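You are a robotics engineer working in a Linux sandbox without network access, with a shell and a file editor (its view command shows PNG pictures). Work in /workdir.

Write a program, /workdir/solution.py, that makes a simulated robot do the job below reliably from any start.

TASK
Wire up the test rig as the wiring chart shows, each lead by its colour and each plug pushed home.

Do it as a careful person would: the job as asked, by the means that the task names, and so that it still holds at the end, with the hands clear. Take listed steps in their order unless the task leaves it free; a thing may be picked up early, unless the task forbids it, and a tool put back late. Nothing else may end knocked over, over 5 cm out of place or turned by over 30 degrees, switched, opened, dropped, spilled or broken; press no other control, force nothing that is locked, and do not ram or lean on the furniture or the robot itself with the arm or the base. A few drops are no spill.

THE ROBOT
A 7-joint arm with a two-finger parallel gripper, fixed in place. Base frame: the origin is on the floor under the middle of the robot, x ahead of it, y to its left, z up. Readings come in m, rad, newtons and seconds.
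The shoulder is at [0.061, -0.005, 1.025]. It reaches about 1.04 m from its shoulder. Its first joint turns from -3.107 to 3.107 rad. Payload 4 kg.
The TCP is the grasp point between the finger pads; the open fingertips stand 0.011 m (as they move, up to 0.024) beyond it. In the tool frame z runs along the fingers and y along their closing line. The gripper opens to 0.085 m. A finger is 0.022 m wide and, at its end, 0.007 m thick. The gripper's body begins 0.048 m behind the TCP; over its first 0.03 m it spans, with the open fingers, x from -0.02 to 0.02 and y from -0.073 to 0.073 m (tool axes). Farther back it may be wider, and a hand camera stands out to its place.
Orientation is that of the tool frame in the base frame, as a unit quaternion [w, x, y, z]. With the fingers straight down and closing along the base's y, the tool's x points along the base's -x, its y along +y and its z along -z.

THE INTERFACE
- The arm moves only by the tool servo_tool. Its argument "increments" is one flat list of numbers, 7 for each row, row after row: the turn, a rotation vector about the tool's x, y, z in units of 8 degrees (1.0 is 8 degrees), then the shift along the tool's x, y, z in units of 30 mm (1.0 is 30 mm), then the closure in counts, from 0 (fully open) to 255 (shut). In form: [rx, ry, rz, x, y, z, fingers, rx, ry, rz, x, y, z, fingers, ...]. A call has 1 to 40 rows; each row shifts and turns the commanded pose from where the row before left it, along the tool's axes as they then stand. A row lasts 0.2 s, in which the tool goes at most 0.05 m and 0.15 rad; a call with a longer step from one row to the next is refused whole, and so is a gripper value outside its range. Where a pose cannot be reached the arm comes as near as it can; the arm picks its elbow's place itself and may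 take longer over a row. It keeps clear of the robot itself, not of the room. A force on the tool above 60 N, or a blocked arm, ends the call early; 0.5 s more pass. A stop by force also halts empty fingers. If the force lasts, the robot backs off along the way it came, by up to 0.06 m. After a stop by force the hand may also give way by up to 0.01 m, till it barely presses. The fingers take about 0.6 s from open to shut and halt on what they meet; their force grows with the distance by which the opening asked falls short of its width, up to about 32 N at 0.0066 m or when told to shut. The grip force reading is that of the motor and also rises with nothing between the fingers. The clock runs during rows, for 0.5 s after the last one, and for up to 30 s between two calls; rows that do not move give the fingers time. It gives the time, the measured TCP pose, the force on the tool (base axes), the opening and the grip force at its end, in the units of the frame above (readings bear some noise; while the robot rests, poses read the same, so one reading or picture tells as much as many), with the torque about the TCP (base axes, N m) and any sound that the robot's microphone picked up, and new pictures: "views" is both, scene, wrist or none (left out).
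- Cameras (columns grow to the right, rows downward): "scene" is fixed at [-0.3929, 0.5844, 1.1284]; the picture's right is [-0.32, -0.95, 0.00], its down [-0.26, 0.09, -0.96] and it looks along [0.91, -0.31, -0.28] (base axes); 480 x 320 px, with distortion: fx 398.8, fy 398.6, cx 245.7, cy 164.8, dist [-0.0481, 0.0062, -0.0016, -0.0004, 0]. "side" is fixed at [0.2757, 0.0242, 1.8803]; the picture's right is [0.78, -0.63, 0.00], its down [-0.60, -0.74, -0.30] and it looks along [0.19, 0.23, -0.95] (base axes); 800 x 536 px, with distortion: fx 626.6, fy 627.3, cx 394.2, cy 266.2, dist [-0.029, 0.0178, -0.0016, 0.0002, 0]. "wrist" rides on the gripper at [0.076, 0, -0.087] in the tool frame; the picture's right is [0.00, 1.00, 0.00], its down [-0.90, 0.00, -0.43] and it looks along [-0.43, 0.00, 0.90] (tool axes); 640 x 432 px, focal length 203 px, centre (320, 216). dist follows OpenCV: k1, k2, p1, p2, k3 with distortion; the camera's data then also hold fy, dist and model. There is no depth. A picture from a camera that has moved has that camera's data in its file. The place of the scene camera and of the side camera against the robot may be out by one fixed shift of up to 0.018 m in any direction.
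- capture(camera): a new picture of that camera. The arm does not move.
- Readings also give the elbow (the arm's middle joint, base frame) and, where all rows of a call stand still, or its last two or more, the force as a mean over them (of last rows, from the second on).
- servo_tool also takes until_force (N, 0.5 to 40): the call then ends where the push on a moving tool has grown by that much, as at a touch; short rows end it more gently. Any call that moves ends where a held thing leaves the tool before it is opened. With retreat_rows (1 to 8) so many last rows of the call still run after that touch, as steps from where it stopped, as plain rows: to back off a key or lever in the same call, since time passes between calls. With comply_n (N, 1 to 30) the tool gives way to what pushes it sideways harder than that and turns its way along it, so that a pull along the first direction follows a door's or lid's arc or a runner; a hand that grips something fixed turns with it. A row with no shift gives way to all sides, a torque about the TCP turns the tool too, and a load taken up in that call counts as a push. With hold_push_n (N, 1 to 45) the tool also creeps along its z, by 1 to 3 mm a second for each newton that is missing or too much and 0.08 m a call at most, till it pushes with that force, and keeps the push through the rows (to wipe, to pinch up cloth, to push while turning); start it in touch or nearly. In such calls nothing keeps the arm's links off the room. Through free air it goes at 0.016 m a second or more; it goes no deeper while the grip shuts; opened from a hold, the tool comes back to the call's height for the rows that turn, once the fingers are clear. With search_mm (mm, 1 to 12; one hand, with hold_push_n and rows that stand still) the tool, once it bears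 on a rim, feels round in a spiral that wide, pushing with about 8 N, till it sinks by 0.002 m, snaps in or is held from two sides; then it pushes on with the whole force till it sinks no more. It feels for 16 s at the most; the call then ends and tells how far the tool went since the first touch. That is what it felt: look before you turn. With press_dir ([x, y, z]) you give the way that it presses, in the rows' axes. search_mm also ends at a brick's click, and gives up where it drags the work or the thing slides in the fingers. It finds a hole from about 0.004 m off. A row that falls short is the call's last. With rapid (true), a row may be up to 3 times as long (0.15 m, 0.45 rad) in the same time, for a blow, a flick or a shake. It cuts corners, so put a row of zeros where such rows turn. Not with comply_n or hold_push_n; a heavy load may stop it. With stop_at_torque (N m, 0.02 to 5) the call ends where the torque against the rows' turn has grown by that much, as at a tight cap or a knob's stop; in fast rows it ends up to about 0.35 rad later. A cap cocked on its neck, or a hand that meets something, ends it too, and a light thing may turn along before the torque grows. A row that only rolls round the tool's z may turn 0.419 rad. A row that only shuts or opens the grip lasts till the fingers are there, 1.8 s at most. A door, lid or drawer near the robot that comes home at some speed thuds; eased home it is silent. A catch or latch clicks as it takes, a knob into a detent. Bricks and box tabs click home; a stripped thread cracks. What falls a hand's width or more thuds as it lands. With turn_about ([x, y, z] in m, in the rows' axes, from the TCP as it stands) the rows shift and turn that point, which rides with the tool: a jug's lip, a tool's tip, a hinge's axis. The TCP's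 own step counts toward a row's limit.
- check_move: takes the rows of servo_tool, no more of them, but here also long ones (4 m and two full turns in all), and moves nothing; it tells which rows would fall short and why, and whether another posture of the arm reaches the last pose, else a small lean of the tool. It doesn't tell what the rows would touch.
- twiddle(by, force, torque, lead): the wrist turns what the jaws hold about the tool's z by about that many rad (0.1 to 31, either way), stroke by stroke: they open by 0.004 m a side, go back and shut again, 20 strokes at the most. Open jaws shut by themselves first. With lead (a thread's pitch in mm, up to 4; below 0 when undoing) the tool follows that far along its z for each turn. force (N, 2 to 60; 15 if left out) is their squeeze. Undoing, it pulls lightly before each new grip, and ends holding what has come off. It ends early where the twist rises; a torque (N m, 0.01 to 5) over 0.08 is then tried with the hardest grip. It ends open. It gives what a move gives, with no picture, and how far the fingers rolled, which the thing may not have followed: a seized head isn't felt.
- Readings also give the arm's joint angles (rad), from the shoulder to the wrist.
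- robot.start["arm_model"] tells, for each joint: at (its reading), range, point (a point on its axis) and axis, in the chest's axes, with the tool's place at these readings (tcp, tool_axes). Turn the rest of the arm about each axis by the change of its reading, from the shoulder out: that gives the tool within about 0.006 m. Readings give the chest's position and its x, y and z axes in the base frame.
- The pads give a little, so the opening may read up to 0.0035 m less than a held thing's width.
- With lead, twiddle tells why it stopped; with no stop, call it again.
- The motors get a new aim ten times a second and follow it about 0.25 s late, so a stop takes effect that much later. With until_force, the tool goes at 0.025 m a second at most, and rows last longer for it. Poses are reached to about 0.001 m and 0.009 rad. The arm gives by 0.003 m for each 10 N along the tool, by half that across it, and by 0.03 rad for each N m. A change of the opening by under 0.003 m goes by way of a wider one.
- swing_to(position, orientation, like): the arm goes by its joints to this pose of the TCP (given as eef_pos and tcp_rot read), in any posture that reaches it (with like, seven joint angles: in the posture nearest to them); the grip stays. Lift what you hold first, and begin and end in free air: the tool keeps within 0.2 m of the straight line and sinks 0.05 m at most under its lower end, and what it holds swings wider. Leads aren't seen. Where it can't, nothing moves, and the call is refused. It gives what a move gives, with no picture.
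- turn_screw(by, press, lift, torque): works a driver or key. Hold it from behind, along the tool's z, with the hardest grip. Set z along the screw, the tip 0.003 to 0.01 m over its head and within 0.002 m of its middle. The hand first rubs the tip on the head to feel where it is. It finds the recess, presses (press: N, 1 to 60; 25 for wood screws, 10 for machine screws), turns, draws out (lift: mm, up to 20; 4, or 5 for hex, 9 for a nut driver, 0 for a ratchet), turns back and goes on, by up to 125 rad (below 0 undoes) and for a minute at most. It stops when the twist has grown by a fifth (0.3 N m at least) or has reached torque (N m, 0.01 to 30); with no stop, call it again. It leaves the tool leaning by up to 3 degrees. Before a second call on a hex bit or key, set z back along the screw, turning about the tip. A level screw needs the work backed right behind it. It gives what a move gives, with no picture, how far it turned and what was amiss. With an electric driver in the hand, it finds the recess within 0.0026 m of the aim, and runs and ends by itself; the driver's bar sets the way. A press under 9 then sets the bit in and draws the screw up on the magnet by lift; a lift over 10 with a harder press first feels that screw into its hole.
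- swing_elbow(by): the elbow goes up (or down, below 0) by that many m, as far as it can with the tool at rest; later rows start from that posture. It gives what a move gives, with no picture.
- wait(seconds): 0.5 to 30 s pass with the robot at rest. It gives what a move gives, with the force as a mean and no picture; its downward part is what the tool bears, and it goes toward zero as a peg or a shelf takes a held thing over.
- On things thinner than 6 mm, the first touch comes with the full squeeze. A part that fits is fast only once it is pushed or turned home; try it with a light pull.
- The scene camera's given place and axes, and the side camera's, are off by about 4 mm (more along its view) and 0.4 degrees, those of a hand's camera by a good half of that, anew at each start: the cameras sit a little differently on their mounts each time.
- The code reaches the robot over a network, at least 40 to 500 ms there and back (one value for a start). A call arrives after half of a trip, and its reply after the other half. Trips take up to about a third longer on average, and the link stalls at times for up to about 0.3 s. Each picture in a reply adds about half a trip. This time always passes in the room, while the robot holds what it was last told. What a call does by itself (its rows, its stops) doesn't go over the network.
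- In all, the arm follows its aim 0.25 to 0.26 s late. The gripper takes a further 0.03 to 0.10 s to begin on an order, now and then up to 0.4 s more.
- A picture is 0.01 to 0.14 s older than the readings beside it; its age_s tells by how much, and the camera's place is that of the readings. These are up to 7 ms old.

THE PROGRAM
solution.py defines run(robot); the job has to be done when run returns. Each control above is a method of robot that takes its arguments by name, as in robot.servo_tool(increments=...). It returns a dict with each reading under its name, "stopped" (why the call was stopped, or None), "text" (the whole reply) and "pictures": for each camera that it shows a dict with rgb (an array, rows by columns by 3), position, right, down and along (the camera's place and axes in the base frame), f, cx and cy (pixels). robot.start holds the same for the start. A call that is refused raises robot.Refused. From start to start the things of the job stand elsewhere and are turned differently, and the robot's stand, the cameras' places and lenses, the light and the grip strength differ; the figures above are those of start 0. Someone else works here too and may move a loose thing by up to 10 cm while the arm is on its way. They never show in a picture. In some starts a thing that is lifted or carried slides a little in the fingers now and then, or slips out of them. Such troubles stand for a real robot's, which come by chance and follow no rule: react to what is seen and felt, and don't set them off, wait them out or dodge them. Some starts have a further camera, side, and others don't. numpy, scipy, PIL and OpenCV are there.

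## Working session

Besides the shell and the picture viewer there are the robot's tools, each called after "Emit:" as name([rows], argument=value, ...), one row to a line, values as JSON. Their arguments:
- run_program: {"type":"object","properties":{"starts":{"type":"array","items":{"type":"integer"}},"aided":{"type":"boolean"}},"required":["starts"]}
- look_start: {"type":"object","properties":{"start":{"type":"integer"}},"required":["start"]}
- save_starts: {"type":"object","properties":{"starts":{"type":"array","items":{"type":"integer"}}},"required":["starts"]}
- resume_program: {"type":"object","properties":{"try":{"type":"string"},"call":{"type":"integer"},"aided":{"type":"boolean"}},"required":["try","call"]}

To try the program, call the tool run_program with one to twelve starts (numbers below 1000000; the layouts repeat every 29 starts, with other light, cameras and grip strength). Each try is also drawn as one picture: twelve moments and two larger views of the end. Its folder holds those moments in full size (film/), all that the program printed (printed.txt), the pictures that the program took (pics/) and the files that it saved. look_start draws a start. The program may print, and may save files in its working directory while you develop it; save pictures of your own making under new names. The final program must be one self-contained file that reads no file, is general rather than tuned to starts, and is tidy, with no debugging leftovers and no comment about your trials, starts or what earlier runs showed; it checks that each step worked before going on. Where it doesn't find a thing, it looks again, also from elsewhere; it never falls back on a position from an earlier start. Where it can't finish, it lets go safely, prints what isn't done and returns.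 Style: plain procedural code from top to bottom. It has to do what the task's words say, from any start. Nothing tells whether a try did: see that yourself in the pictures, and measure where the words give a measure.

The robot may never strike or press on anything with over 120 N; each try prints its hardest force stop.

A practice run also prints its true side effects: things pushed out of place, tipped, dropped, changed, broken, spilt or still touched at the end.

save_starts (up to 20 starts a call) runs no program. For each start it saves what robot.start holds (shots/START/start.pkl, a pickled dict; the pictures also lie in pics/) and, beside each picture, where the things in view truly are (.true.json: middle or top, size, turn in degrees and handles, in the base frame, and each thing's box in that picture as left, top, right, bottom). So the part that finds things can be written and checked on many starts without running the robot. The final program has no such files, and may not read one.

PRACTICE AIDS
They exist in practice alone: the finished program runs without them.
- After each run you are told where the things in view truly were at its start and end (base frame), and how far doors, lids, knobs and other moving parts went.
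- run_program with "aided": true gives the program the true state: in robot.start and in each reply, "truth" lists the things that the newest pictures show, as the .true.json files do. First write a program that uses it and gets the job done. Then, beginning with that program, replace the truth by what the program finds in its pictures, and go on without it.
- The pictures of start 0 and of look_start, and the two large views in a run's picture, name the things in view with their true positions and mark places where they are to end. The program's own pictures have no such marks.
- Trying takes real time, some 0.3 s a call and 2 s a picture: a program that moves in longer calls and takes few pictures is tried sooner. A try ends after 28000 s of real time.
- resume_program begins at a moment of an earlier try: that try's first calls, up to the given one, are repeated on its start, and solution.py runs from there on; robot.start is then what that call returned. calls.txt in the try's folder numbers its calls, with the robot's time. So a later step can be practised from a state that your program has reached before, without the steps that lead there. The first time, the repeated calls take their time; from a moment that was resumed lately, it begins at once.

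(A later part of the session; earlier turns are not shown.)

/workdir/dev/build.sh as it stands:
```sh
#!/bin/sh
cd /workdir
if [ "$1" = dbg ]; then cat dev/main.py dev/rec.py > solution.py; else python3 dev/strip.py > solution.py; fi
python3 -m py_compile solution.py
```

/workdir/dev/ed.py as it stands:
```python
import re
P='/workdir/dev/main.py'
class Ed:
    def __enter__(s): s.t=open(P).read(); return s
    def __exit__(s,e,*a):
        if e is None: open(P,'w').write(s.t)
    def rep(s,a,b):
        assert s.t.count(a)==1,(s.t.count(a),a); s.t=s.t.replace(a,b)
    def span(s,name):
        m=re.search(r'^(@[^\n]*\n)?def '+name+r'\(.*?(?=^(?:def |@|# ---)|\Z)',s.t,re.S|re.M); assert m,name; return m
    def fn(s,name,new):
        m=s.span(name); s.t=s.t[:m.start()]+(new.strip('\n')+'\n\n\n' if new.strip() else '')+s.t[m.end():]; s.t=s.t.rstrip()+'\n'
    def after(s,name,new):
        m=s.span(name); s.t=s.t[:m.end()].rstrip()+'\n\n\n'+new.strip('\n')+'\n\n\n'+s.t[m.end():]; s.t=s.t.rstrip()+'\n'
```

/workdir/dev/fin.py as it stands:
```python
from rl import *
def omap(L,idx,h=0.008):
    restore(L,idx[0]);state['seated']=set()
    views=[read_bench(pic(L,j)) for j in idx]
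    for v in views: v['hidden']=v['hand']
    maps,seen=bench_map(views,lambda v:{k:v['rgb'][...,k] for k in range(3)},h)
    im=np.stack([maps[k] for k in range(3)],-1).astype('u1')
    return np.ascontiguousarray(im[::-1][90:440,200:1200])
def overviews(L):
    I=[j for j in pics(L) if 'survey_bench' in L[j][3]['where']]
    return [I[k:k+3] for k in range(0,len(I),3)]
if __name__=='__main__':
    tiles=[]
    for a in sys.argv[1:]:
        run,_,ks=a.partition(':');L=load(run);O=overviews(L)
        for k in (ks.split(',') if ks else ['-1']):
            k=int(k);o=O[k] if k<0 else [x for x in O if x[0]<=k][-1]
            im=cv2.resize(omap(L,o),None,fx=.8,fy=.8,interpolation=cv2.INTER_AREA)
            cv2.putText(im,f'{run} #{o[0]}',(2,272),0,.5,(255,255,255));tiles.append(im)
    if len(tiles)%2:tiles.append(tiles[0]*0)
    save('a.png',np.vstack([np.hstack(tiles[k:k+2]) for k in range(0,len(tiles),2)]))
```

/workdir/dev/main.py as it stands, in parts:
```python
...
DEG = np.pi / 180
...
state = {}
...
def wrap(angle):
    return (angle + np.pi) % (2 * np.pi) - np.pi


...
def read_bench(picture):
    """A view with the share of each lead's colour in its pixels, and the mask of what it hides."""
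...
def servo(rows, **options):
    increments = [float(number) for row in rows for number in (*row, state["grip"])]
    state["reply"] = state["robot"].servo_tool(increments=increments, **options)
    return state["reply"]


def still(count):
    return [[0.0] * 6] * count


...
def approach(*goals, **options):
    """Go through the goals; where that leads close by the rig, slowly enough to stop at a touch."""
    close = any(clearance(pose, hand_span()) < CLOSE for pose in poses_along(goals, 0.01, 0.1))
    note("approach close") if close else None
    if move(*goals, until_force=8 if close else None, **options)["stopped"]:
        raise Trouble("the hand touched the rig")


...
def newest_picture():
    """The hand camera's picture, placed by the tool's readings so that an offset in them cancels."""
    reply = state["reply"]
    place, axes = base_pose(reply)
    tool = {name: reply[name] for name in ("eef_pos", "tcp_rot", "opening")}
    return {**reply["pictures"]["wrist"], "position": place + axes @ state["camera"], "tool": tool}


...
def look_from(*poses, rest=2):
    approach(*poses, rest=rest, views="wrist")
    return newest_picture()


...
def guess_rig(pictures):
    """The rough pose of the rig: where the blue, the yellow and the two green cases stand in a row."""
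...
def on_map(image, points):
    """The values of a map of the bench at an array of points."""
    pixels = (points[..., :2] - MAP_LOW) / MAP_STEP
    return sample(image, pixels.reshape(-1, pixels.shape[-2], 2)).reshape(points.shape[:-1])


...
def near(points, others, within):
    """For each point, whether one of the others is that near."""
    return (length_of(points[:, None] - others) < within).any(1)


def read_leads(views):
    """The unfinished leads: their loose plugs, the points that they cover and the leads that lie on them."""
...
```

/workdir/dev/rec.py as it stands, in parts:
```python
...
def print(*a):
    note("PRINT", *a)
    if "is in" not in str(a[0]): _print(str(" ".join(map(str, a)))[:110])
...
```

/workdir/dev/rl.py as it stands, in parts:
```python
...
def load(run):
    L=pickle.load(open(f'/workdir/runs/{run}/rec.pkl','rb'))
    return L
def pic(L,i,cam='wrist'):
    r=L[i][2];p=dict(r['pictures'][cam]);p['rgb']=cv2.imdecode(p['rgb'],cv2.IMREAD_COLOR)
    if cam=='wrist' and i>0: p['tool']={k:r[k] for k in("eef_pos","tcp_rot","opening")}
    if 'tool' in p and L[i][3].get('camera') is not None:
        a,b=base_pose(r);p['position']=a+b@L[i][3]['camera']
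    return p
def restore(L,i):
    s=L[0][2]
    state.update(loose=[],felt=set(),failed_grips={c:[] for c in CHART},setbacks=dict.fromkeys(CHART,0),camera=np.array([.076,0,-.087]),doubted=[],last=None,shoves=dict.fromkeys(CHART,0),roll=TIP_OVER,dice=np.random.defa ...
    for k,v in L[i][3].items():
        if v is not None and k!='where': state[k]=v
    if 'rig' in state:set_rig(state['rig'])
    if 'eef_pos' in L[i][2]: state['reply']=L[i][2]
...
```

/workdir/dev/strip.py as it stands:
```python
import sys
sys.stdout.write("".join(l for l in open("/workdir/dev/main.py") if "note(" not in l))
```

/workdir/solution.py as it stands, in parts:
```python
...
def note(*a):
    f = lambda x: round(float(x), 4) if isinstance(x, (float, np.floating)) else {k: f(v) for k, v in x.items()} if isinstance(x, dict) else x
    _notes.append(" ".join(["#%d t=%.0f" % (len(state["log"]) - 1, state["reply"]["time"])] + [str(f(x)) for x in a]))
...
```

View /workdir/v/a.png

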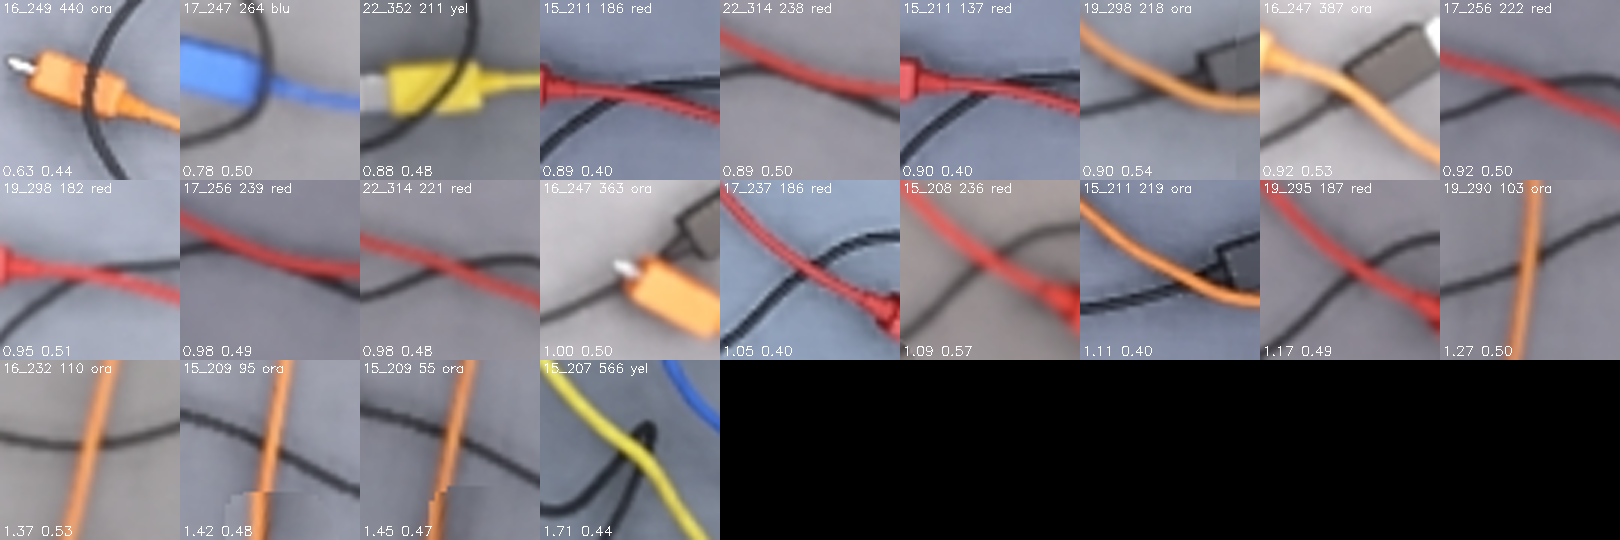

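```bash
cd /workdir/dev; cat > e9.py <<'E'
from ed import Ed
with Ed() as e:
    e.after('near','''def streaked(plug, peak):
    """The points of a plug's body and boot that a dark line runs across."""
    line = plug["place"][:2] + np.arange(-0.018, 0.0101, 0.001)[:, None] * plug["axes"][:2, 0]
    values = on_map(peak, line)
    return line[values < 0.6 * np.median(values)]
''')
    e.rep('''    for colour in leads:
        if "black" in leads[colour]["under"] and "black" in leads:
            leads["black"]["under"].pop(colour, None)
    return leads
''','''    black_under = leads["black"]["under"] if "black" in leads else {}
    for colour in black_under.keys() & leads.keys():
        if any(near(streaked(plug, maps["peak"]), black_under[colour], 0.01).any() for plug in leads[colour]["plugs"]):
            leads[colour]["under"]["black"] = black_under[colour]
        if "black" in leads[colour]["under"]:
            del black_under[colour]
    return leads
''')
    e.fn('look_from','''def look_from(*poses, rest=2):
    """A picture from the last pose or, where the arm stops to keep clear of the robot, from as far as it got."""
    try:
        approach(*poses, rest=rest, views="wrist")
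    except Trouble as trouble:
        if "robot's body" not in str(trouble):
            raise
        servo(still(rest), views="wrist")
    return newest_picture()
''')
E
python3 e9.py; diff main_v8.py main.py
cat > u4.py <<'E'
from fin import *
M.note=lambda *a:None
D=pickle.load(open('/tmp/cross.pkl','rb'));R=pickle.load(open('/tmp/cross2.pkl','rb'))
keys={(r['run'],r['k']) for r in R if r['name'].startswith('black<')}
old=M.streaked;ratios=[]
def spy(plug,peak):
    line = plug["place"][:2] + np.arange(-0.018, 0.0101, 0.001)[:, None] * plug["axes"][:2, 0]
    v=on_map(peak,line);ratios.append(round(float(v.min()/np.median(v)),2));return old(plug,peak)
M.streaked=spy
for run,k,P,st in D:
    if (run,k) not in keys: continue
    state.update(st);views=[read_bench(p) for p in P];ratios.clear()
    leads=read_leads(views)
    print(run,k,{c:list(l['under']) for c,l in leads.items() if l['under']},ratios,flush=True)
E
python3 u4.py
```

```text
451c451,457
<     approach(*poses, rest=rest, views="wrist")
---
>     """A picture from the last pose or, where the arm stops to keep clear of the robot, from as far as it got."""
>     try:
>         approach(*poses, rest=rest, views="wrist")
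>     except Trouble as trouble:
>         if "robot's body" not in str(trouble):
>             raise
>         servo(still(rest), views="wrist")
892a899,905
> def streaked(plug, peak):
>     """The points of a plug's body and boot that a dark line runs across."""
>     line = plug["place"][:2] + np.arange(-0.018, 0.0101, 0.001)[:, None] * plug["axes"][:2, 0]
>     values = on_map(peak, line)
>     return line[values < 0.6 * np.median(values)]
> 
> 
914,916c927,932
<     for colour in leads:
<         if "black" in leads[colour]["under"] and "black" in leads:
<             leads["black"]["under"].pop(colour, None)
---
>     black_under = leads["black"]["under"] if "black" in leads else {}
>     for colour in black_under.keys() & leads.keys():
>         if any(near(streaked(plug, maps["peak"]), black_under[colour], 0.01).any() for plug in leads[colour]["plugs"]):
>             leads[colour]["under"]["black"] = black_under[colour]
>         if "black" in leads[colour]["under"]:
>             del black_under[colour]
015_start207 566 {'black': ['yellow']} [0.89]
015_start208 101 {'black': ['red'], 'blue': ['yellow']} [0.84, 0.83]
015_start208 120 {'black': ['red'], 'blue': ['yellow']} [0.82, 0.81]
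015_start208 143 {'black': ['red'], 'blue': ['yellow']} [0.74, 0.86]
015_start208 164 {'black': ['red'], 'blue': ['yellow']} [0.84, 0.87]
015_start208 188 {'black': ['red'], 'blue': ['yellow']} [0.81, 0.85]
015_start208 211 {'black': ['red'], 'blue': ['yellow']} [0.82, 0.8]
015_start208 236 {'black': ['red'], 'blue': ['yellow']} [0.8]
015_start209 55 {'red': ['orange'], 'black': ['orange'], 'yellow': ['blue'], 'purple': ['blue']} [0.79]
015_start209 76 {'red': ['orange'], 'black': ['orange'], 'yellow': ['blue'], 'purple': ['blue']} [0.84]
015_start209 95 {'red': ['orange'], 'black': ['orange'], 'yellow': ['blue'], 'purple': ['blue']} [0.83]
015_start211 16 {'black': ['red'], 'yellow': ['purple']} [0.78, 0.81]
015_start211 32 {'black': ['red']} [0.84, 0.75]
015_start211 54 {'black': ['red']} [0.86, 0.81]
015_start211 70 {'black': ['red']} [0.75, 0.86]
015_start211 93 {'black': ['red']} [0.86, 0.73]
015_start211 116 {'black': ['red']} [0.71, 0.81]
015_start211 137 {'black': ['red']} [0.7, 0.84]
015_start211 160 {'black': ['red']} [0.72, 0.82]
015_start211 186 {'black': ['red']} [0.72, 0.84]
015_start211 219 {'red': ['orange'], 'black': ['orange']} [0.82, 0.82]
016_start232 110 {'black': ['orange']} [0.92]
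016_start247 363 {'red': ['black'], 'black': ['orange']} [0.99, 0.85, 0.95]
016_start247 387 {'red': ['black'], 'black': ['orange']} [0.98, 0.94, 0.97]
016_start249 440 {'orange': ['black']} [0.94, 0.42]
017_start237 96 {'black': ['red'], 'blue': ['yellow']} [0.88, 0.78]
017_start237 114 {'black': ['red'], 'blue': ['yellow']} [0.88, 0.77]
017_start237 137 {'black': ['red'], 'blue': ['yellow']} [0.87, 0.78]
017_start237 161 {'black': ['red'], 'blue': ['yellow']} [0.88, 0.78]
017_start237 186 {'black': ['red'], 'blue': ['yellow']} [0.71]
017_start247 247 {'blue': ['black']} [0.88, 0.52]
017_start247 264 {'blue': ['black']} [0.55]
017_start256 176 {'black': ['red']} [0.76, 0.79]
017_start256 199 {'black': ['red']} [0.72, 0.81]
017_start256 222 {'black': ['red']} [0.76, 0.83]
017_start256 239 {'black': ['red']} [0.86, 0.78]
019_start290 103 {'black': ['orange']} [0.86]
019_start295 101 {'black': ['red'], 'blue': ['yellow']} [0.84, 0.77]
019_start295 118 {'black': ['red'], 'blue': ['yellow']} [0.82, 0.79]
019_start295 141 {'black': ['red'], 'blue': ['yellow']} [0.83, 0.78]
019_start295 163 {'black': ['red'], 'blue': ['yellow']} [0.85, 0.79]
019_start295 187 {'black': ['red'], 'blue': ['yellow']} [0.82]
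019_start298 16 {'black': ['red'], 'yellow': ['purple']} [0.86, 0.85]
019_start298 32 {'black': ['red']} [0.86, 0.86]
019_start298 58 {'black': ['red']} [0.84, 0.89]
019_start298 82 {'black': ['red']} [0.91, 0.88]
019_start298 107 {'black': ['red']} [0.85, 0.89]
019_start298 131 {'black': ['red']} [0.85, 0.88]
019_start298 157 {'black': ['red']} [0.83, 0.86]
019_start298 182 {'black': ['red']} [0.85, 0.89]
019_start298 218 {'red': ['orange'], 'black': ['orange']} [0.91, 0.95]
022_start314 175 {'black': ['red']} [0.85, 0.86]
022_start314 198 {'black': ['red']} [0.85, 0.87]
022_start314 221 {'black': ['red']} [0.84, 0.86]
022_start314 238 {'black': ['red']} [0.9, 0.87]
022_start352 211 {'yellow': ['black']} [0.81, 0.49]
```

```bash
cd /workdir/dev; cat > g1.py <<'E'
from rl import *
import glob,os
M.note=lambda *a:None
n=0;noside=[];worst=[]
for d in sorted(glob.glob('../runs/01[5679]_*')+glob.glob('../runs/02[12]_*')):
    run=os.path.basename(d);L=load(run)
    restore(L,len(L)-2);true=state['rig'].copy()
    if 'side' not in L[0][2]['pictures']: noside.append(run)
    score,rig=guess_rig([pic(L,0,c) for c in('scene','wrist')])
    worst.append((round(float(np.hypot(*(rig-true)[:2])),3),round(float(wrap(rig[3]-true[3])/DEG),1),round(float(score),2),run))
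print('no side:',noside);print(sorted(worst)[-8:]);print(sorted(worst,key=lambda w:w[2])[:8]);print(sorted(worst,key=lambda w:-abs(w[1]))[:8])
E
time python3 g1.py
```

```text
no side: []
[(0.024, -2.5, 4.18, '015_start214'), (0.024, -1.0, 4.3, '015_start215'), (0.025, 0.5, 3.65, '015_start208'), (0.025, 0.5, 4.25, '021_start311'), (0.026, 0.5, 4.01, '021_start304'), (0.029, -1.0, 4.55, '016_start254'), (0.036, 3.5, 4.02, '015_start205'), (0.047, 2.0, 3.74, '021_start302')]
[(0.019, -1.0, 3.07, '022_start365'), (0.008, 2.0, 3.44, '019_start294'), (0.023, -1.0, 3.52, '022_start314'), (0.009, -4.0, 3.59, '017_start256'), (0.012, 0.5, 3.59, '021_start313'), (0.009, -1.0, 3.6, '019_start290'), (0.017, -1.0, 3.6, '019_start299'), (0.014, -1.0, 3.64, '021_start303')]
[(0.009, -4.0, 3.59, '017_start256'), (0.036, 3.5, 4.02, '015_start205'), (0.018, -2.5, 4.12, '015_start213'), (0.024, -2.5, 4.18, '015_start214'), (0.014, -2.5, 3.89, '015_start226'), (0.021, -2.5, 3.78, '016_start247'), (0.021, -2.5, 3.78, '017_start247'), (0.02, -2.5, 4.01, '017_start260')]
real	0m28.309s
user	0m34.647s
sys	0m4.639s
```

```bash
cd /workdir; cp dev/main.py dev/main_v9.py; sh dev/build.sh; grep -c "note(" solution.py; awk 'length>120' solution.py | wc -l; wc -l solution.py; python3 -m pyflakes solution.py 2>&1 | head; grep -nE "open\(|pickle|import |truth|debug" solution.py; python3 - <<'E'
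import ast,re
s=open('/workdir/solution.py').read();t=ast.parse(s)
names=[n.name for n in t.body if isinstance(n,(ast.FunctionDef,ast.ClassDef))]
for n in t.body:
    if isinstance(n,ast.Assign):
        names+=[x.id for tg in n.targets for x in ast.walk(tg) if isinstance(x,ast.Name)]
print('unused',[n for n in names if len(re.findall(r'\b'+n+r'\b',s))<2])
for f in t.body:
    if isinstance(f,ast.FunctionDef):
        st={x.id for x in ast.walk(f) if isinstance(x,ast.Name) and isinstance(x.ctx,ast.Store)}|{a.arg for a in f.args.args}
        ld={x.id for x in ast.walk(f) if isinstance(x,ast.Name) and isinstance(x.ctx,ast.Load)}
        if st-ld-{'_'}: print(f.name,st-ld-{'_'})
E
```

```text
0
0
1663 solution.py
python3.13: No module named pyflakes
8:import contextlib
9:import functools
10:import itertools
12:import cv2
13:import numpy as np
14:from scipy.optimize import least_squares
15:from scipy.spatial.transform import Rotation
unused []
```

Emit:
run_program(starts=[1000,1001,1002,1003,1004,1005,1006,1007,1008,1009,1010,1011])

```text
start 1000: the program ran to its end; ended at 951 s after 375 calls; force stops 0; side effects: none; picture: runs/023_start1000/film.png
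truly, at the start (base frame, m): red lead middle [0.254, 0.356, 0.743]; red plug middle [0.147, 0.474, 0.747], turned 42.0 degrees; red plug middle [0.36, 0.238, 0.747], turned -138.0 degrees; orange lead middle [0.283, 0.416, 0.743]; orange plug middle [0.177, 0.534, 0.747], turned 42.0 degrees; orange plug middle [0.39, 0.298, 0.747], turned -138.0 degrees; black lead middle [0.224, 0.284, 0.743]; black plug middle [0.125, 0.408, 0.746], turned 39.0 degrees; black plug middle [0.324, 0.161, 0.746], turned -141.0 degrees; yellow lead middle [0.552, 0.047, 0.743]; yellow plug middle [0.431, 0.153, 0.747], turned 49.0 degrees; yellow plug middle [0.672, -0.058, 0.747], turned -131.0 degrees; blue lead middle [0.513, 0.006, 0.743]; blue plug middle [0.395, 0.113, 0.747], turned 48.0 degrees; blue plug middle [0.632, -0.102, 0.747], turned -132.0 degrees; purple lead middle [0.545, 0.167, 0.743]
truly, at the end (base frame, m): red lead middle [0.213, 0.498, 0.772]; red plug middle [0.251, 0.583, 0.782], turned -45.0 degrees; red plug middle [0.309, 0.525, 0.783], turned -45.0 degrees; orange lead middle [0.336, 0.387, 0.774]; orange plug middle [0.338, 0.495, 0.783], turned -45.0 degrees; orange plug middle [0.454, 0.38, 0.782], turned -45.0 degrees; black lead middle [0.373, 0.343, 0.775]; black plug middle [0.395, 0.438, 0.783], turned -46.0 degrees; black plug middle [0.483, 0.35, 0.783], turned -45.0 degrees; yellow lead middle [0.502, 0.214, 0.771]; yellow plug middle [0.514, 0.322, 0.782], turned -45.0 degrees; yellow plug middle [0.596, 0.24, 0.782], turned -45.0 degrees; blue lead middle [0.543, 0.176, 0.774]; blue plug middle [0.544, 0.292, 0.782], turned -45.0 degrees; blue plug middle [0.648, 0.188, 0.782], turned -45.0 degrees; purple lead middle [0.648,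 0.063, 0.771]
the purple plug is in ELBOW IN
the purple plug is in SHOULDER OUT
the yellow plug is in LASER NET
trouble with the yellow lead: the fingers did not close on the lead alone
the yellow plug is in CONTROLLER NET
the orange plug is in CONTROLLER POWER
the orange plug is in STOP OUT
the red plug is in BATTERY OUT
the red plug is in STOP IN
the blue plug is in SHOULDER IN
the blue plug is in CONTROLLER BUS
the black plug is in CAMERA USB
the black plug is in CONTROLLER USB
All twelve plugs are home.

start 1001: the program ran to its end; ended at 803 s after 325 calls; force stops 0; side effects: none; picture: runs/023_start1001/film.png
truly, at the start (base frame, m): red lead middle [0.406, 0.012, 0.743]; red plug middle [0.446, 0.165, 0.747], turned -13.0 degrees; red plug middle [0.367, -0.142, 0.747], turned 165.0 degrees; orange lead middle [0.618, 0.097, 0.743]; orange plug middle [0.62, 0.256, 0.747], turned -1.0 degrees; orange plug middle [0.616, -0.062, 0.747], turned 179.0 degrees; black lead middle [0.426, 0.179, 0.746]; black plug middle [0.414, 0.335, 0.746], turned 0.0 degrees; black plug middle [0.481, 0.031, 0.746], turned -146.0 degrees; yellow lead middle [0.48, -0.242, 0.743]; yellow plug middle [0.514, -0.085, 0.747], turned -12.0 degrees; yellow plug middle [0.447, -0.398, 0.747], turned 168.0 degrees; blue lead middle [0.426, -0.281, 0.743]; blue plug middle [0.464, -0.125, 0.747], turned -14.0 degrees; blue plug middle [0.388, -0.437, 0.747], turned 166.0 degrees; purple lead middle [0.598, -0.372, 0.743]
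truly, at the end (base frame, m): red lead middle [0.553, 0.202, 0.772]; red plug middle [0.64, 0.235, 0.782], turned -90.0 degrees; red plug middle [0.64, 0.153, 0.782], turned -90.0 degrees; orange lead middle [0.562, 0.036, 0.772]; orange plug middle [0.64, 0.111, 0.782], turned -89.0 degrees; orange plug middle [0.64, -0.052, 0.782], turned -90.0 degrees; black lead middle [0.556, -0.021, 0.773]; black plug middle [0.639, 0.03, 0.782], turned -90.0 degrees; black plug middle [0.639, -0.094, 0.782], turned -91.0 degrees; yellow lead middle [0.556, -0.203, 0.771]; yellow plug middle [0.641, -0.136, 0.782], turned -90.0 degrees; yellow plug middle [0.641, -0.252, 0.782], turned -89.0 degrees; blue lead middle [0.559, -0.259, 0.774]; blue plug middle [0.642, -0.178, 0.782], turned -90.0 degrees; blue plug middle [0.641, -0.325, 0.783], turned -90.0 degrees; purple lead middle [0.553, -0.413, 0.771]
the orange plug is in STOP OUT
the orange plug is in CONTROLLER POWER
the purple plug is in ELBOW IN
the purple plug is in SHOULDER OUT
the yellow plug is in CONTROLLER NET
the yellow plug is in LASER NET
the black plug is in CONTROLLER USB
the black plug is in CAMERA USB
the blue plug is in CONTROLLER BUS
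the blue plug is in SHOULDER IN
the red plug is in BATTERY OUT
the red plug is in STOP IN
All twelve plugs are home.

start 1002: the program ran to its end; ended at 863 s after 338 calls; force stops 0; side effects: none; picture: runs/023_start1002/film.png
truly, at the start (base frame, m): red lead middle [0.277, 0.313, 0.743]; red plug middle [0.173, 0.433, 0.747], turned 41.0 degrees; red plug middle [0.38, 0.192, 0.747], turned -139.0 degrees; orange lead middle [0.422, 0.362, 0.743]; orange plug middle [0.304, 0.469, 0.747], turned 48.0 degrees; orange plug middle [0.54, 0.256, 0.747], turned -132.0 degrees; black lead middle [0.254, 0.245, 0.743]; black plug middle [0.165, 0.375, 0.746], turned 34.0 degrees; black plug middle [0.344, 0.114, 0.746], turned -146.0 degrees; yellow lead middle [0.501, 0.138, 0.743]; yellow plug middle [0.41, 0.27, 0.747], turned 35.0 degrees; yellow plug middle [0.592, 0.006, 0.747], turned -145.0 degrees; blue lead middle [0.585, -0.034, 0.743]; blue plug middle [0.46, 0.066, 0.747], turned 51.0 degrees; blue plug middle [0.71, -0.135, 0.747], turned -129.0 degrees; purple lead middle [0.668, 0.075, 0.743]
truly, at the end (base frame, m): red lead middle [0.248, 0.463, 0.773]; red plug middle [0.286, 0.548, 0.783], turned -45.0 degrees; red plug middle [0.344, 0.49, 0.783], turned -45.0 degrees; orange lead middle [0.372, 0.352, 0.773]; orange plug middle [0.374, 0.46, 0.782], turned -45.0 degrees; orange plug middle [0.489, 0.345, 0.783], turned -45.0 degrees; black lead middle [0.409, 0.307, 0.775]; black plug middle [0.431, 0.402, 0.783], turned -45.0 degrees; black plug middle [0.518, 0.315, 0.783], turned -45.0 degrees; yellow lead middle [0.537, 0.179, 0.772]; yellow plug middle [0.55, 0.287, 0.782], turned -45.0 degrees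; yellow plug middle [0.632, 0.205, 0.783], turned -45.0 degrees; blue lead middle [0.578, 0.141, 0.775]; blue plug middle [0.58, 0.257, 0.783], turned -45.0 degrees; blue plug middle [0.683, 0.153, 0.782], turned -45.0 degrees; purple lead middle [0.683, 0.028, 0.772]
the purple plug is in ELBOW IN
the purple plug is in SHOULDER OUT
the orange plug is in STOP OUT
the orange plug is in CONTROLLER POWER
the red plug is in BATTERY OUT
the red plug is in STOP IN
the yellow plug is in CONTROLLER NET
the yellow plug is in LASER NET
the blue plug is in SHOULDER IN
the blue plug is in CONTROLLER BUS
the black plug is in CAMERA USB
the black plug is in CONTROLLER USB
All twelve plugs are home.

start 1003: the program ran to its end; ended at 1006 s after 365 calls; force stops 0; side effects: none; picture: runs/023_start1003/film.png
truly, at the start (base frame, m): red lead middle [0.278, 0.492, 0.743]; red plug middle [0.163, 0.602, 0.747], turned 46.0 degrees; red plug middle [0.392, 0.383, 0.747], turned -134.0 degrees; orange lead middle [0.266, 0.446, 0.743]; orange plug middle [0.159, 0.563, 0.747], turned 43.0 degrees; orange plug middle [0.374, 0.329, 0.747], turned -137.0 degrees; black lead middle [0.126, 0.443, 0.743]; black plug middle [0.061, 0.588, 0.746], turned 24.0 degrees; black plug middle [0.19, 0.299, 0.746], turned -156.0 degrees; yellow lead middle [0.459, 0.156, 0.743]; yellow plug middle [0.35, 0.273, 0.747], turned 43.0 degrees; yellow plug middle [0.569, 0.039, 0.747], turned -137.0 degrees; blue lead middle [0.346, 0.123, 0.743]; blue plug middle [0.236, 0.24, 0.747], turned 43.0 degrees; blue plug middle [0.457, 0.007, 0.747], turned -137.0 degrees; purple lead middle [0.535, 0.163, 0.743]
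truly, at the end (base frame, m): red lead middle [0.178, 0.533, 0.772]; red plug middle [0.215, 0.618, 0.783], turned -45.0 degrees; red plug middle [0.273, 0.56, 0.783], turned -45.0 degrees; orange lead middle [0.301, 0.422, 0.774]; orange plug middle [0.303, 0.53, 0.783], turned -45.0 degrees; orange plug middle [0.418, 0.415, 0.782], turned -45.0 degrees; black lead middle [0.338, 0.378, 0.775]; black plug middle [0.36, 0.473, 0.783], turned -46.0 degrees; black plug middle [0.448, 0.386, 0.783], turned -45.0 degrees; yellow lead middle [0.467, 0.249, 0.771]; yellow plug middle [0.479, 0.357, 0.782], turned -45.0 degrees; yellow plug middle [0.561, 0.275, 0.783], turned -45.0 degrees; blue lead middle [0.508, 0.211, 0.774]; blue plug middle [0.509, 0.327, 0.782], turned -45.0 degrees; blue plug middle [0.613, 0.224, 0.782], turned -45.0 degrees; purple lead middle [0.613, 0.099, 0.771]
the purple plug is in ELBOW IN
the purple plug is in SHOULDER OUT
the yellow plug is in CONTROLLER NET
the yellow plug is in LASER NET
the blue plug is in CONTROLLER BUS
the blue plug is in SHOULDER IN
the red plug is in BATTERY OUT
the red plug is in STOP IN
the orange plug is in STOP OUT
the orange plug is in CONTROLLER POWER
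the black plug is in CAMERA USB
the black plug is in CONTROLLER USB
All twelve plugs are home.

start 1004: the program ran to its end; ended at 829 s after 315 calls; force stops 0; side effects: none; picture: runs/023_start1004/film.png
truly, at the start (base frame, m): red lead middle [0.385, 0.238, 0.743]; red plug middle [0.367, 0.396, 0.747], turned 7.0 degrees; red plug middle [0.403, 0.08, 0.747], turned -173.0 degrees; orange lead middle [0.462, 0.227, 0.743]; orange plug middle [0.429, 0.383, 0.747], turned 12.0 degrees; orange plug middle [0.496, 0.072, 0.747], turned -168.0 degrees; black lead middle [0.328, 0.099, 0.743]; black plug middle [0.336, 0.258, 0.746], turned -3.0 degrees; black plug middle [0.32, -0.059, 0.746], turned 177.0 degrees; yellow lead middle [0.418, -0.165, 0.743]; yellow plug middle [0.467, -0.012, 0.747], turned -18.0 degrees; yellow plug middle [0.37, -0.318, 0.747], turned 162.0 degrees; blue lead middle [0.28, -0.156, 0.743]; blue plug middle [0.276, 0.005, 0.747], turned 1.0 degrees; blue plug middle [0.283, -0.316, 0.747], turned -179.0 degrees; purple lead middle [0.425, -0.3, 0.743]
truly, at the end (base frame, m): red lead middle [0.453, 0.252, 0.773]; red plug middle [0.539, 0.285, 0.783], turned -90.0 degrees; red plug middle [0.539, 0.203, 0.783], turned -90.0 degrees; orange lead middle [0.461, 0.086, 0.775]; orange plug middle [0.539, 0.161, 0.783], turned -90.0 degrees; orange plug middle [0.539, -0.002, 0.783], turned -90.0 degrees; black lead middle [0.456, 0.028, 0.775]; black plug middle [0.539, 0.08, 0.783], turned -90.0 degrees; black plug middle [0.539, -0.044, 0.783], turned -90.0 degrees; yellow lead middle [0.456, -0.153, 0.771]; yellow plug middle [0.541, -0.086, 0.782], turned -90.0 degrees; yellow plug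 middle [0.541, -0.202, 0.783], turned -90.0 degrees; blue lead middle [0.459, -0.209, 0.775]; blue plug middle [0.541, -0.128, 0.782], turned -90.0 degrees; blue plug middle [0.541, -0.275, 0.783], turned -90.0 degrees; purple lead middle [0.453, -0.363, 0.772]
the purple plug is in ELBOW IN
the purple plug is in SHOULDER OUT
the yellow plug is in CONTROLLER NET
the yellow plug is in LASER NET
the blue plug is in CONTROLLER BUS
the blue plug is in SHOULDER IN
the orange plug is in CONTROLLER POWER
the orange plug is in STOP OUT
the red plug is in BATTERY OUT
the red plug is in STOP IN
the black plug is in CONTROLLER USB
the black plug is in CAMERA USB
All twelve plugs are home.

start 1005: the program ran to its end; ended at 963 s after 350 calls; force stops 0; side effects: none; picture: runs/023_start1005/film.png
truly, at the start (base frame, m): red lead middle [0.416, -0.008, 0.743]; red plug middle [0.498, 0.126, 0.747], turned -36.0 degrees; red plug middle [0.374, -0.159, 0.747], turned 178.0 degrees; orange lead middle [0.461, -0.004, 0.744]; orange plug middle [0.426, 0.149, 0.747], turned 9.0 degrees; orange plug middle [0.489, -0.158, 0.747], turned -175.0 degrees; black lead middle [0.306, 0.016, 0.743]; black plug middle [0.321, 0.173, 0.746], turned -6.0 degrees; black plug middle [0.29, -0.142, 0.746], turned 174.0 degrees; yellow lead middle [0.402, -0.51, 0.743]; yellow plug middle [0.398, -0.35, 0.747], turned 2.0 degrees; yellow plug middle [0.407, -0.671, 0.747], turned -178.0 degrees; blue lead middle [0.353, -0.496, 0.743]; blue plug middle [0.341, -0.336, 0.747], turned 4.0 degrees; blue plug middle [0.365, -0.656, 0.747], turned -176.0 degrees; purple lead middle [0.466, -0.406, 0.743]
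truly, at the end (base frame, m): red lead middle [0.453, 0.052, 0.769]; red plug middle [0.54, 0.085, 0.782], turned -90.0 degrees; red plug middle [0.54, 0.003, 0.782], turned -90.0 degrees; orange lead middle [0.462, -0.114, 0.772]; orange plug middle [0.54, -0.039, 0.782], turned -90.0 degrees; orange plug middle [0.54, -0.202, 0.782], turned -90.0 degrees; black lead middle [0.456, -0.172, 0.773]; black plug middle [0.539, -0.12, 0.783], turned -90.0 degrees; black plug middle [0.539, -0.244, 0.782], turned -90.0 degrees; yellow lead middle [0.456, -0.353, 0.77]; yellow plug middle [0.542, -0.286, 0.782], turned -90.0 degrees; yellow plug middle [0.542, -0.402, 0.782], turned -90.0 degrees; blue lead middle [0.459, -0.409, 0.773]; blue plug middle [0.542, -0.328, 0.782], turned -90.0 degrees; blue plug middle [0.541, -0.475, 0.782], turned -90.0 degrees; purple lead middle [0.454, -0.563, 0.771]
the purple plug is in ELBOW IN
the purple plug is in SHOULDER OUT
the yellow plug is in LASER NET
the yellow plug is in CONTROLLER NET
the blue plug is in SHOULDER IN
the blue plug is in CONTROLLER BUS
the red plug is in BATTERY OUT
the red plug is in STOP IN
the orange plug is in STOP OUT
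the orange plug is in CONTROLLER POWER
the black plug is in CONTROLLER USB
the black plug is in CAMERA USB
All twelve plugs are home.

start 1006: the program ran to its end; ended at 890 s after 353 calls; force stops 0; side effects: none; picture: runs/023_start1006/film.png
truly, at the start (base frame, m): red lead middle [0.468, 0.367, 0.743]; red plug middle [0.365, 0.488, 0.747], turned 40.0 degrees; red plug middle [0.571, 0.246, 0.747], turned -140.0 degrees; orange lead middle [0.392, 0.354, 0.743]; orange plug middle [0.29, 0.476, 0.747], turned 40.0 degrees; orange plug middle [0.495, 0.233, 0.747], turned -140.0 degrees; black lead middle [0.298, 0.416, 0.743]; black plug middle [0.235, 0.561, 0.746], turned 23.0 degrees; black plug middle [0.36, 0.27, 0.746], turned -157.0 degrees; yellow lead middle [0.541, 0.054, 0.743]; yellow plug middle [0.462, 0.194, 0.747], turned 30.0 degrees; yellow plug middle [0.62, -0.085, 0.747], turned -150.0 degrees; blue lead middle [0.659, 0.028, 0.743]; blue plug middle [0.556, 0.151, 0.747], turned 40.0 degrees; blue plug middle [0.761, -0.096, 0.747], turned -140.0 degrees; purple lead middle [0.627, 0.178, 0.743]
truly, at the end (base frame, m): red lead middle [0.319, 0.462, 0.773]; red plug middle [0.357, 0.548, 0.783], turned -45.0 degrees; red plug middle [0.415, 0.489, 0.783], turned -44.0 degrees; orange lead middle [0.443, 0.351, 0.774]; orange plug middle [0.445, 0.46, 0.783], turned -44.0 degrees; orange plug middle [0.56, 0.345, 0.783], turned -45.0 degrees; black lead middle [0.479, 0.307, 0.776]; black plug middle [0.502, 0.402, 0.783], turned -45.0 degrees; black plug middle [0.589, 0.315, 0.783], turned -46.0 degrees; yellow lead middle [0.607, 0.179, 0.773]; yellow plug middle [0.62, 0.286, 0.782],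 turned -45.0 degrees; yellow plug middle [0.702, 0.204, 0.782], turned -45.0 degrees; blue lead middle [0.65, 0.141, 0.772]; blue plug middle [0.65, 0.257, 0.782], turned -45.0 degrees; blue plug middle [0.754, 0.153, 0.783], turned -45.0 degrees; purple lead middle [0.753, 0.029, 0.771]
the purple plug is in ELBOW IN
the purple plug is in SHOULDER OUT
the blue plug is in CONTROLLER BUS
the blue plug is in SHOULDER IN
the orange plug is in CONTROLLER POWER
the orange plug is in STOP OUT
the black plug is in CONTROLLER USB
the black plug is in CAMERA USB
the yellow plug is in CONTROLLER NET
the yellow plug is in LASER NET
the red plug is in BATTERY OUT
the red plug is in STOP IN
All twelve plugs are home.

start 1007: the program ran to its end; ended at 916 s after 354 calls; force stops 0; side effects: none; picture: runs/023_start1007/film.png
truly, at the start (base frame, m): red lead middle [0.212, 0.5, 0.743]; red plug middle [0.072, 0.576, 0.747], turned 61.0 degrees; red plug middle [0.351, 0.424, 0.747], turned -119.0 degrees; orange lead middle [0.357, 0.445, 0.743]; orange plug middle [0.242, 0.553, 0.747], turned 47.0 degrees; orange plug middle [0.473, 0.336, 0.747], turned -133.0 degrees; black lead middle [0.205, 0.321, 0.743]; black plug middle [0.118, 0.453, 0.746], turned 33.0 degrees; black plug middle [0.291, 0.188, 0.746], turned -147.0 degrees; yellow lead middle [0.488, 0.14, 0.743]; yellow plug middle [0.399, 0.273, 0.747], turned 35.0 degrees; yellow plug middle [0.58, 0.01, 0.747], turned -142.0 degrees; blue lead middle [0.467, 0.149, 0.744]; blue plug middle [0.346, 0.254, 0.747], turned 48.0 degrees; blue plug middle [0.594, 0.05, 0.747], turned -127.0 degrees; purple lead middle [0.579, 0.172, 0.743]
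truly, at the end (base frame, m): red lead middle [0.213, 0.499, 0.772]; red plug middle [0.251, 0.583, 0.782], turned -45.0 degrees; red plug middle [0.309, 0.525, 0.783], turned -45.0 degrees; orange lead middle [0.336, 0.387, 0.774]; orange plug middle [0.338, 0.495, 0.783], turned -45.0 degrees; orange plug middle [0.454, 0.38, 0.783], turned -45.0 degrees; black lead middle [0.373, 0.342, 0.774]; black plug middle [0.396, 0.438, 0.782], turned -45.0 degrees; black plug middle [0.483, 0.35, 0.783], turned -45.0 degrees; yellow lead middle [0.502, 0.214, 0.771]; yellow plug middle [0.514, 0.322, 0.782], turned -45.0 degrees; yellow plug middle [0.596, 0.24, 0.783], turned -45.0 degrees; blue lead middle [0.543, 0.176, 0.775]; blue plug middle [0.544, 0.292, 0.782], turned -45.0 degrees; blue plug middle [0.648, 0.188, 0.783], turned -45.0 degrees; purple lead middle [0.648, 0.064, 0.771]
the orange plug is in STOP OUT
the orange plug is in CONTROLLER POWER
the red plug is in BATTERY OUT
the red plug is in STOP IN
the purple plug is in ELBOW IN
the purple plug is in SHOULDER OUT
the yellow plug is in CONTROLLER NET
the yellow plug is in LASER NET
the blue plug is in CONTROLLER BUS
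the blue plug is in SHOULDER IN
the black plug is in CONTROLLER USB
the black plug is in CAMERA USB
All twelve plugs are home.

start 1008: the program ran to its end; ended at 1086 s after 385 calls; force stops 0; side effects: none; picture: runs/023_start1008/film.png
truly, at the start (base frame, m): red lead middle [0.482, 0.289, 0.743]; red plug middle [0.378, 0.409, 0.747], turned 41.0 degrees; red plug middle [0.584, 0.167, 0.747], turned -140.0 degrees; orange lead middle [0.339, 0.358, 0.743]; orange plug middle [0.2, 0.436, 0.747], turned 61.0 degrees; orange plug middle [0.477, 0.28, 0.747], turned -121.0 degrees; black lead middle [0.25, 0.275, 0.743]; black plug middle [0.139, 0.388, 0.746], turned 45.0 degrees; black plug middle [0.362, 0.162, 0.746], turned -135.0 degrees; yellow lead middle [0.473, -0.029, 0.743]; yellow plug middle [0.358, 0.083, 0.747], turned 46.0 degrees; yellow plug middle [0.587, -0.141, 0.747], turned -134.0 degrees; blue lead middle [0.637, 0.073, 0.743]; blue plug middle [0.507, 0.166, 0.747], turned 54.0 degrees; blue plug middle [0.768, -0.02, 0.747], turned -126.0 degrees; purple lead middle [0.607, 0.017, 0.743]
truly, at the end (base frame, m): red lead middle [0.32, 0.392, 0.769]; red plug middle [0.357, 0.477, 0.782], turned -45.0 degrees; red plug middle [0.415, 0.419, 0.782], turned -45.0 degrees; orange lead middle [0.442, 0.281, 0.775]; orange plug middle [0.444, 0.389, 0.783], turned -45.0 degrees; orange plug middle [0.56, 0.274, 0.783], turned -45.0 degrees; black lead middle [0.479, 0.236, 0.775]; black plug middle [0.501, 0.332, 0.783], turned -45.0 degrees; black plug middle [0.589, 0.244, 0.783], turned -45.0 degrees; yellow lead middle [0.607, 0.108, 0.773]; yellow plug middle [0.62, 0.216, 0.783], turned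 -45.0 degrees; yellow plug middle [0.703, 0.134, 0.782], turned -45.0 degrees; blue lead middle [0.649, 0.07, 0.772]; blue plug middle [0.65, 0.186, 0.782], turned -45.0 degrees; blue plug middle [0.754, 0.082, 0.782], turned -45.0 degrees; purple lead middle [0.755, -0.043, 0.772]
the red plug is in BATTERY OUT
the red plug is in STOP IN
the orange plug is in STOP OUT
the orange plug is in CONTROLLER POWER
the blue plug is in SHOULDER IN
the blue plug is in CONTROLLER BUS
the purple plug is in ELBOW IN
the purple plug is in SHOULDER OUT
the black plug is in CONTROLLER USB
the black plug is in CAMERA USB
the yellow plug is in LASER NET
the yellow plug is in CONTROLLER NET
All twelve plugs are home.

start 1009: the program ran to its end; ended at 939 s after 366 calls; force stops 0; side effects: none; picture: runs/023_start1009/film.png
truly, at the start (base frame, m): red lead middle [0.408, 0.356, 0.744]; red plug middle [0.3, 0.473, 0.747], turned 44.0 degrees; red plug middle [0.513, 0.237, 0.747], turned -137.0 degrees; orange lead middle [0.341, 0.414, 0.743]; orange plug middle [0.213, 0.505, 0.747], turned 52.0 degrees; orange plug middle [0.473, 0.326, 0.747], turned -125.0 degrees; black lead middle [0.269, 0.261, 0.743]; black plug middle [0.163, 0.378, 0.746], turned 42.0 degrees; black plug middle [0.376, 0.143, 0.746], turned -138.0 degrees; yellow lead middle [0.518, 0.085, 0.744]; yellow plug middle [0.387, 0.178, 0.747], turned 57.0 degrees; yellow plug middle [0.636, -0.023, 0.747], turned -139.0 degrees; blue lead middle [0.496, 0.096, 0.743]; blue plug middle [0.415, 0.231, 0.747], turned 36.0 degrees; blue plug middle [0.584, -0.035, 0.747], turned -139.0 degrees; purple lead middle [0.676, 0.017, 0.743]
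truly, at the end (base frame, m): red lead middle [0.283, 0.428, 0.773]; red plug middle [0.321, 0.512, 0.783], turned -46.0 degrees; red plug middle [0.379, 0.454, 0.783], turned -45.0 degrees; orange lead middle [0.406, 0.317, 0.774]; orange plug middle [0.409, 0.425, 0.783], turned -45.0 degrees; orange plug middle [0.524, 0.309, 0.783], turned -46.0 degrees; black lead middle [0.444, 0.271, 0.775]; black plug middle [0.466, 0.367, 0.783], turned -45.0 degrees; black plug middle [0.554, 0.279, 0.783], turned -45.0 degrees; yellow lead middle [0.571, 0.144, 0.773]; yellow plug middle [0.585, 0.251, 0.782], turned -46.0 degrees; yellow plug middle [0.667, 0.169, 0.782], turned -45.0 degrees; blue lead middle [0.613, 0.106, 0.772]; blue plug middle [0.615, 0.222, 0.783], turned -45.0 degrees; blue plug middle [0.719, 0.118, 0.782], turned -45.0 degrees; purple lead middle [0.719, -0.007, 0.772]
the purple plug is in ELBOW IN
the purple plug is in SHOULDER OUT
the blue plug is in SHOULDER IN
the blue plug is in CONTROLLER BUS
the yellow plug is in LASER NET
the yellow plug is in CONTROLLER NET
the orange plug is in CONTROLLER POWER
the orange plug is in STOP OUT
the red plug is in BATTERY OUT
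the red plug is in STOP IN
the black plug is in CONTROLLER USB
the black plug is in CAMERA USB
All twelve plugs are home.

start 1010: the program ran to its end; ended at 992 s after 358 calls; force stops 0; side effects: none; picture: runs/023_start1010/film.png
truly, at the start (base frame, m): red lead middle [0.242, 0.531, 0.743]; red plug middle [0.16, 0.667, 0.747], turned 31.0 degrees; red plug middle [0.323, 0.395, 0.747], turned -149.0 degrees; orange lead middle [0.337, 0.514, 0.743]; orange plug middle [0.233, 0.634, 0.747], turned 41.0 degrees; orange plug middle [0.442, 0.395, 0.747], turned -139.0 degrees; black lead middle [0.186, 0.494, 0.743]; black plug middle [0.087, 0.618, 0.746], turned 39.0 degrees; black plug middle [0.285, 0.37, 0.746], turned -141.0 degrees; yellow lead middle [0.489, 0.187, 0.743]; yellow plug middle [0.376, 0.302, 0.747], turned 45.0 degrees; yellow plug middle [0.601, 0.073, 0.747], turned -135.0 degrees; blue lead middle [0.579, 0.023, 0.743]; blue plug middle [0.448, 0.116, 0.747], turned 55.0 degrees; blue plug middle [0.71, -0.069, 0.747], turned -125.0 degrees; purple lead middle [0.582, 0.168, 0.743]
truly, at the end (base frame, m): red lead middle [0.248, 0.534, 0.771]; red plug middle [0.286, 0.619, 0.782], turned -45.0 degrees; red plug middle [0.344, 0.56, 0.783], turned -45.0 degrees; orange lead middle [0.371, 0.423, 0.775]; orange plug middle [0.373, 0.531, 0.783], turned -46.0 degrees; orange plug middle [0.489, 0.416, 0.782], turned -45.0 degrees; black lead middle [0.409, 0.377, 0.776]; black plug middle [0.431, 0.473, 0.783], turned -45.0 degrees; black plug middle [0.519, 0.385, 0.783], turned -45.0 degrees; yellow lead middle [0.536, 0.25, 0.772]; yellow plug middle [0.549, 0.357, 0.783], turned -46.0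 degrees; yellow plug middle [0.632, 0.275, 0.782], turned -45.0 degrees; blue lead middle [0.578, 0.212, 0.775]; blue plug middle [0.579, 0.327, 0.783], turned -45.0 degrees; blue plug middle [0.683, 0.223, 0.782], turned -45.0 degrees; purple lead middle [0.683, 0.099, 0.772]
the purple plug is in ELBOW IN
the purple plug is in SHOULDER OUT
the yellow plug is in LASER NET
the yellow plug is in CONTROLLER NET
the blue plug is in SHOULDER IN
the blue plug is in CONTROLLER BUS
the orange plug is in CONTROLLER POWER
the orange plug is in STOP OUT
the red plug is in BATTERY OUT
the red plug is in STOP IN
the black plug is in CONTROLLER USB
the black plug is in CAMERA USB
All twelve plugs are home.

start 1011: the program ran to its end; ended at 852 s after 341 calls; force stops 0; side effects: none; picture: runs/023_start1011/film.png
truly, at the start (base frame, m): red lead middle [0.326, 0.336, 0.743]; red plug middle [0.209, 0.444, 0.747], turned 47.0 degrees; red plug middle [0.442, 0.229, 0.747], turned -133.0 degrees; orange lead middle [0.391, 0.368, 0.743]; orange plug middle [0.271, 0.472, 0.747], turned 49.0 degrees; orange plug middle [0.511, 0.264, 0.747], turned -131.0 degrees; black lead middle [0.272, 0.269, 0.743]; black plug middle [0.172, 0.392, 0.746], turned 39.0 degrees; black plug middle [0.373, 0.147, 0.746], turned -141.0 degrees; yellow lead middle [0.65, 0.044, 0.743]; yellow plug middle [0.539, 0.159, 0.747], turned 44.0 degrees; yellow plug middle [0.762, -0.071, 0.747], turned -136.0 degrees; blue lead middle [0.604, -0.016, 0.743]; blue plug middle [0.496, 0.102, 0.747], turned 42.0 degrees; blue plug middle [0.712, -0.135, 0.747], turned -138.0 degrees; purple lead middle [0.686, 0.165, 0.743]
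truly, at the end (base frame, m): red lead middle [0.319, 0.463, 0.77]; red plug middle [0.357, 0.548, 0.782], turned -45.0 degrees; red plug middle [0.415, 0.49, 0.783], turned -45.0 degrees; orange lead middle [0.442, 0.352, 0.773]; orange plug middle [0.444, 0.46, 0.782], turned -45.0 degrees; orange plug middle [0.56, 0.345, 0.783], turned -45.0 degrees; black lead middle [0.48, 0.307, 0.774]; black plug middle [0.501, 0.403, 0.783], turned -45.0 degrees; black plug middle [0.589, 0.315, 0.783], turned -45.0 degrees; yellow lead middle [0.608, 0.179, 0.771]; yellow plug middle [0.62, 0.287, 0.782], turned -45.0 degrees; yellow plug middle [0.703, 0.204, 0.782], turned -44.0 degrees; blue lead middle [0.649, 0.141, 0.773]; blue plug middle [0.65, 0.257, 0.783], turned -45.0 degrees; blue plug middle [0.754, 0.153, 0.782], turned -45.0 degrees; purple lead middle [0.754, 0.029, 0.771]
the purple plug is in ELBOW IN
the purple plug is in SHOULDER OUT
the orange plug is in CONTROLLER POWER
the orange plug is in STOP OUT
the yellow plug is in CONTROLLER NET
the yellow plug is in LASER NET
the red plug is in BATTERY OUT
the red plug is in STOP IN
the blue plug is in SHOULDER IN
the blue plug is in CONTROLLER BUS
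the black plug is in CONTROLLER USB
the black plug is in CAMERA USB
All twelve plugs are home.
```

```bash
cd /workdir; ls runs/023_start1000/pics | tail -4; cat > dev/z1.py <<'E'
"""last row of seat-check pictures: the view nearest the purple lead, for each try"""
import sys,glob,cv2,numpy as np,os
T=[]
for d in sorted(sum((glob.glob(f'/workdir/runs/{p}_*') for p in sys.argv[1:]),[])):
    F=sorted(glob.glob(d+'/pics/*wrist.png'))[-7:]
    ims=[cv2.imread(f) for f in F]
    def purple(im):
        h=cv2.cvtColor(im,cv2.COLOR_BGR2HSV);m=(h[...,0]>128)&(h[...,0]<152)&(h[...,1]>80)&(h[...,2]>60);m[:,:230]=0;m[:,410:]=0;m[300:]=0;return m
    im=max((ims[0],ims[-1]),key=lambda im:purple(im).sum());ys,xs=np.nonzero(purple(im));y=int(np.percentile(ys,1))
    y=max(y-35,0);c=cv2.resize(im[y:y+110,220:420],None,fx=2,fy=2,interpolation=cv2.INTER_CUBIC)
    cv2.putText(c,os.path.basename(d)[9:],(3,212),0,.6,(255,255,255),2);T.append(c)
while len(T)%4:T.append(T[0]*0)
cv2.imwrite('/workdir/v/a.png',np.vstack([np.hstack(T[k:k+4]) for k in range(0,len(T),4)]))
E
python3 dev/z1.py 023
```

```text
427_wrist.json
427_wrist.png
428_wrist.json
428_wrist.png
```

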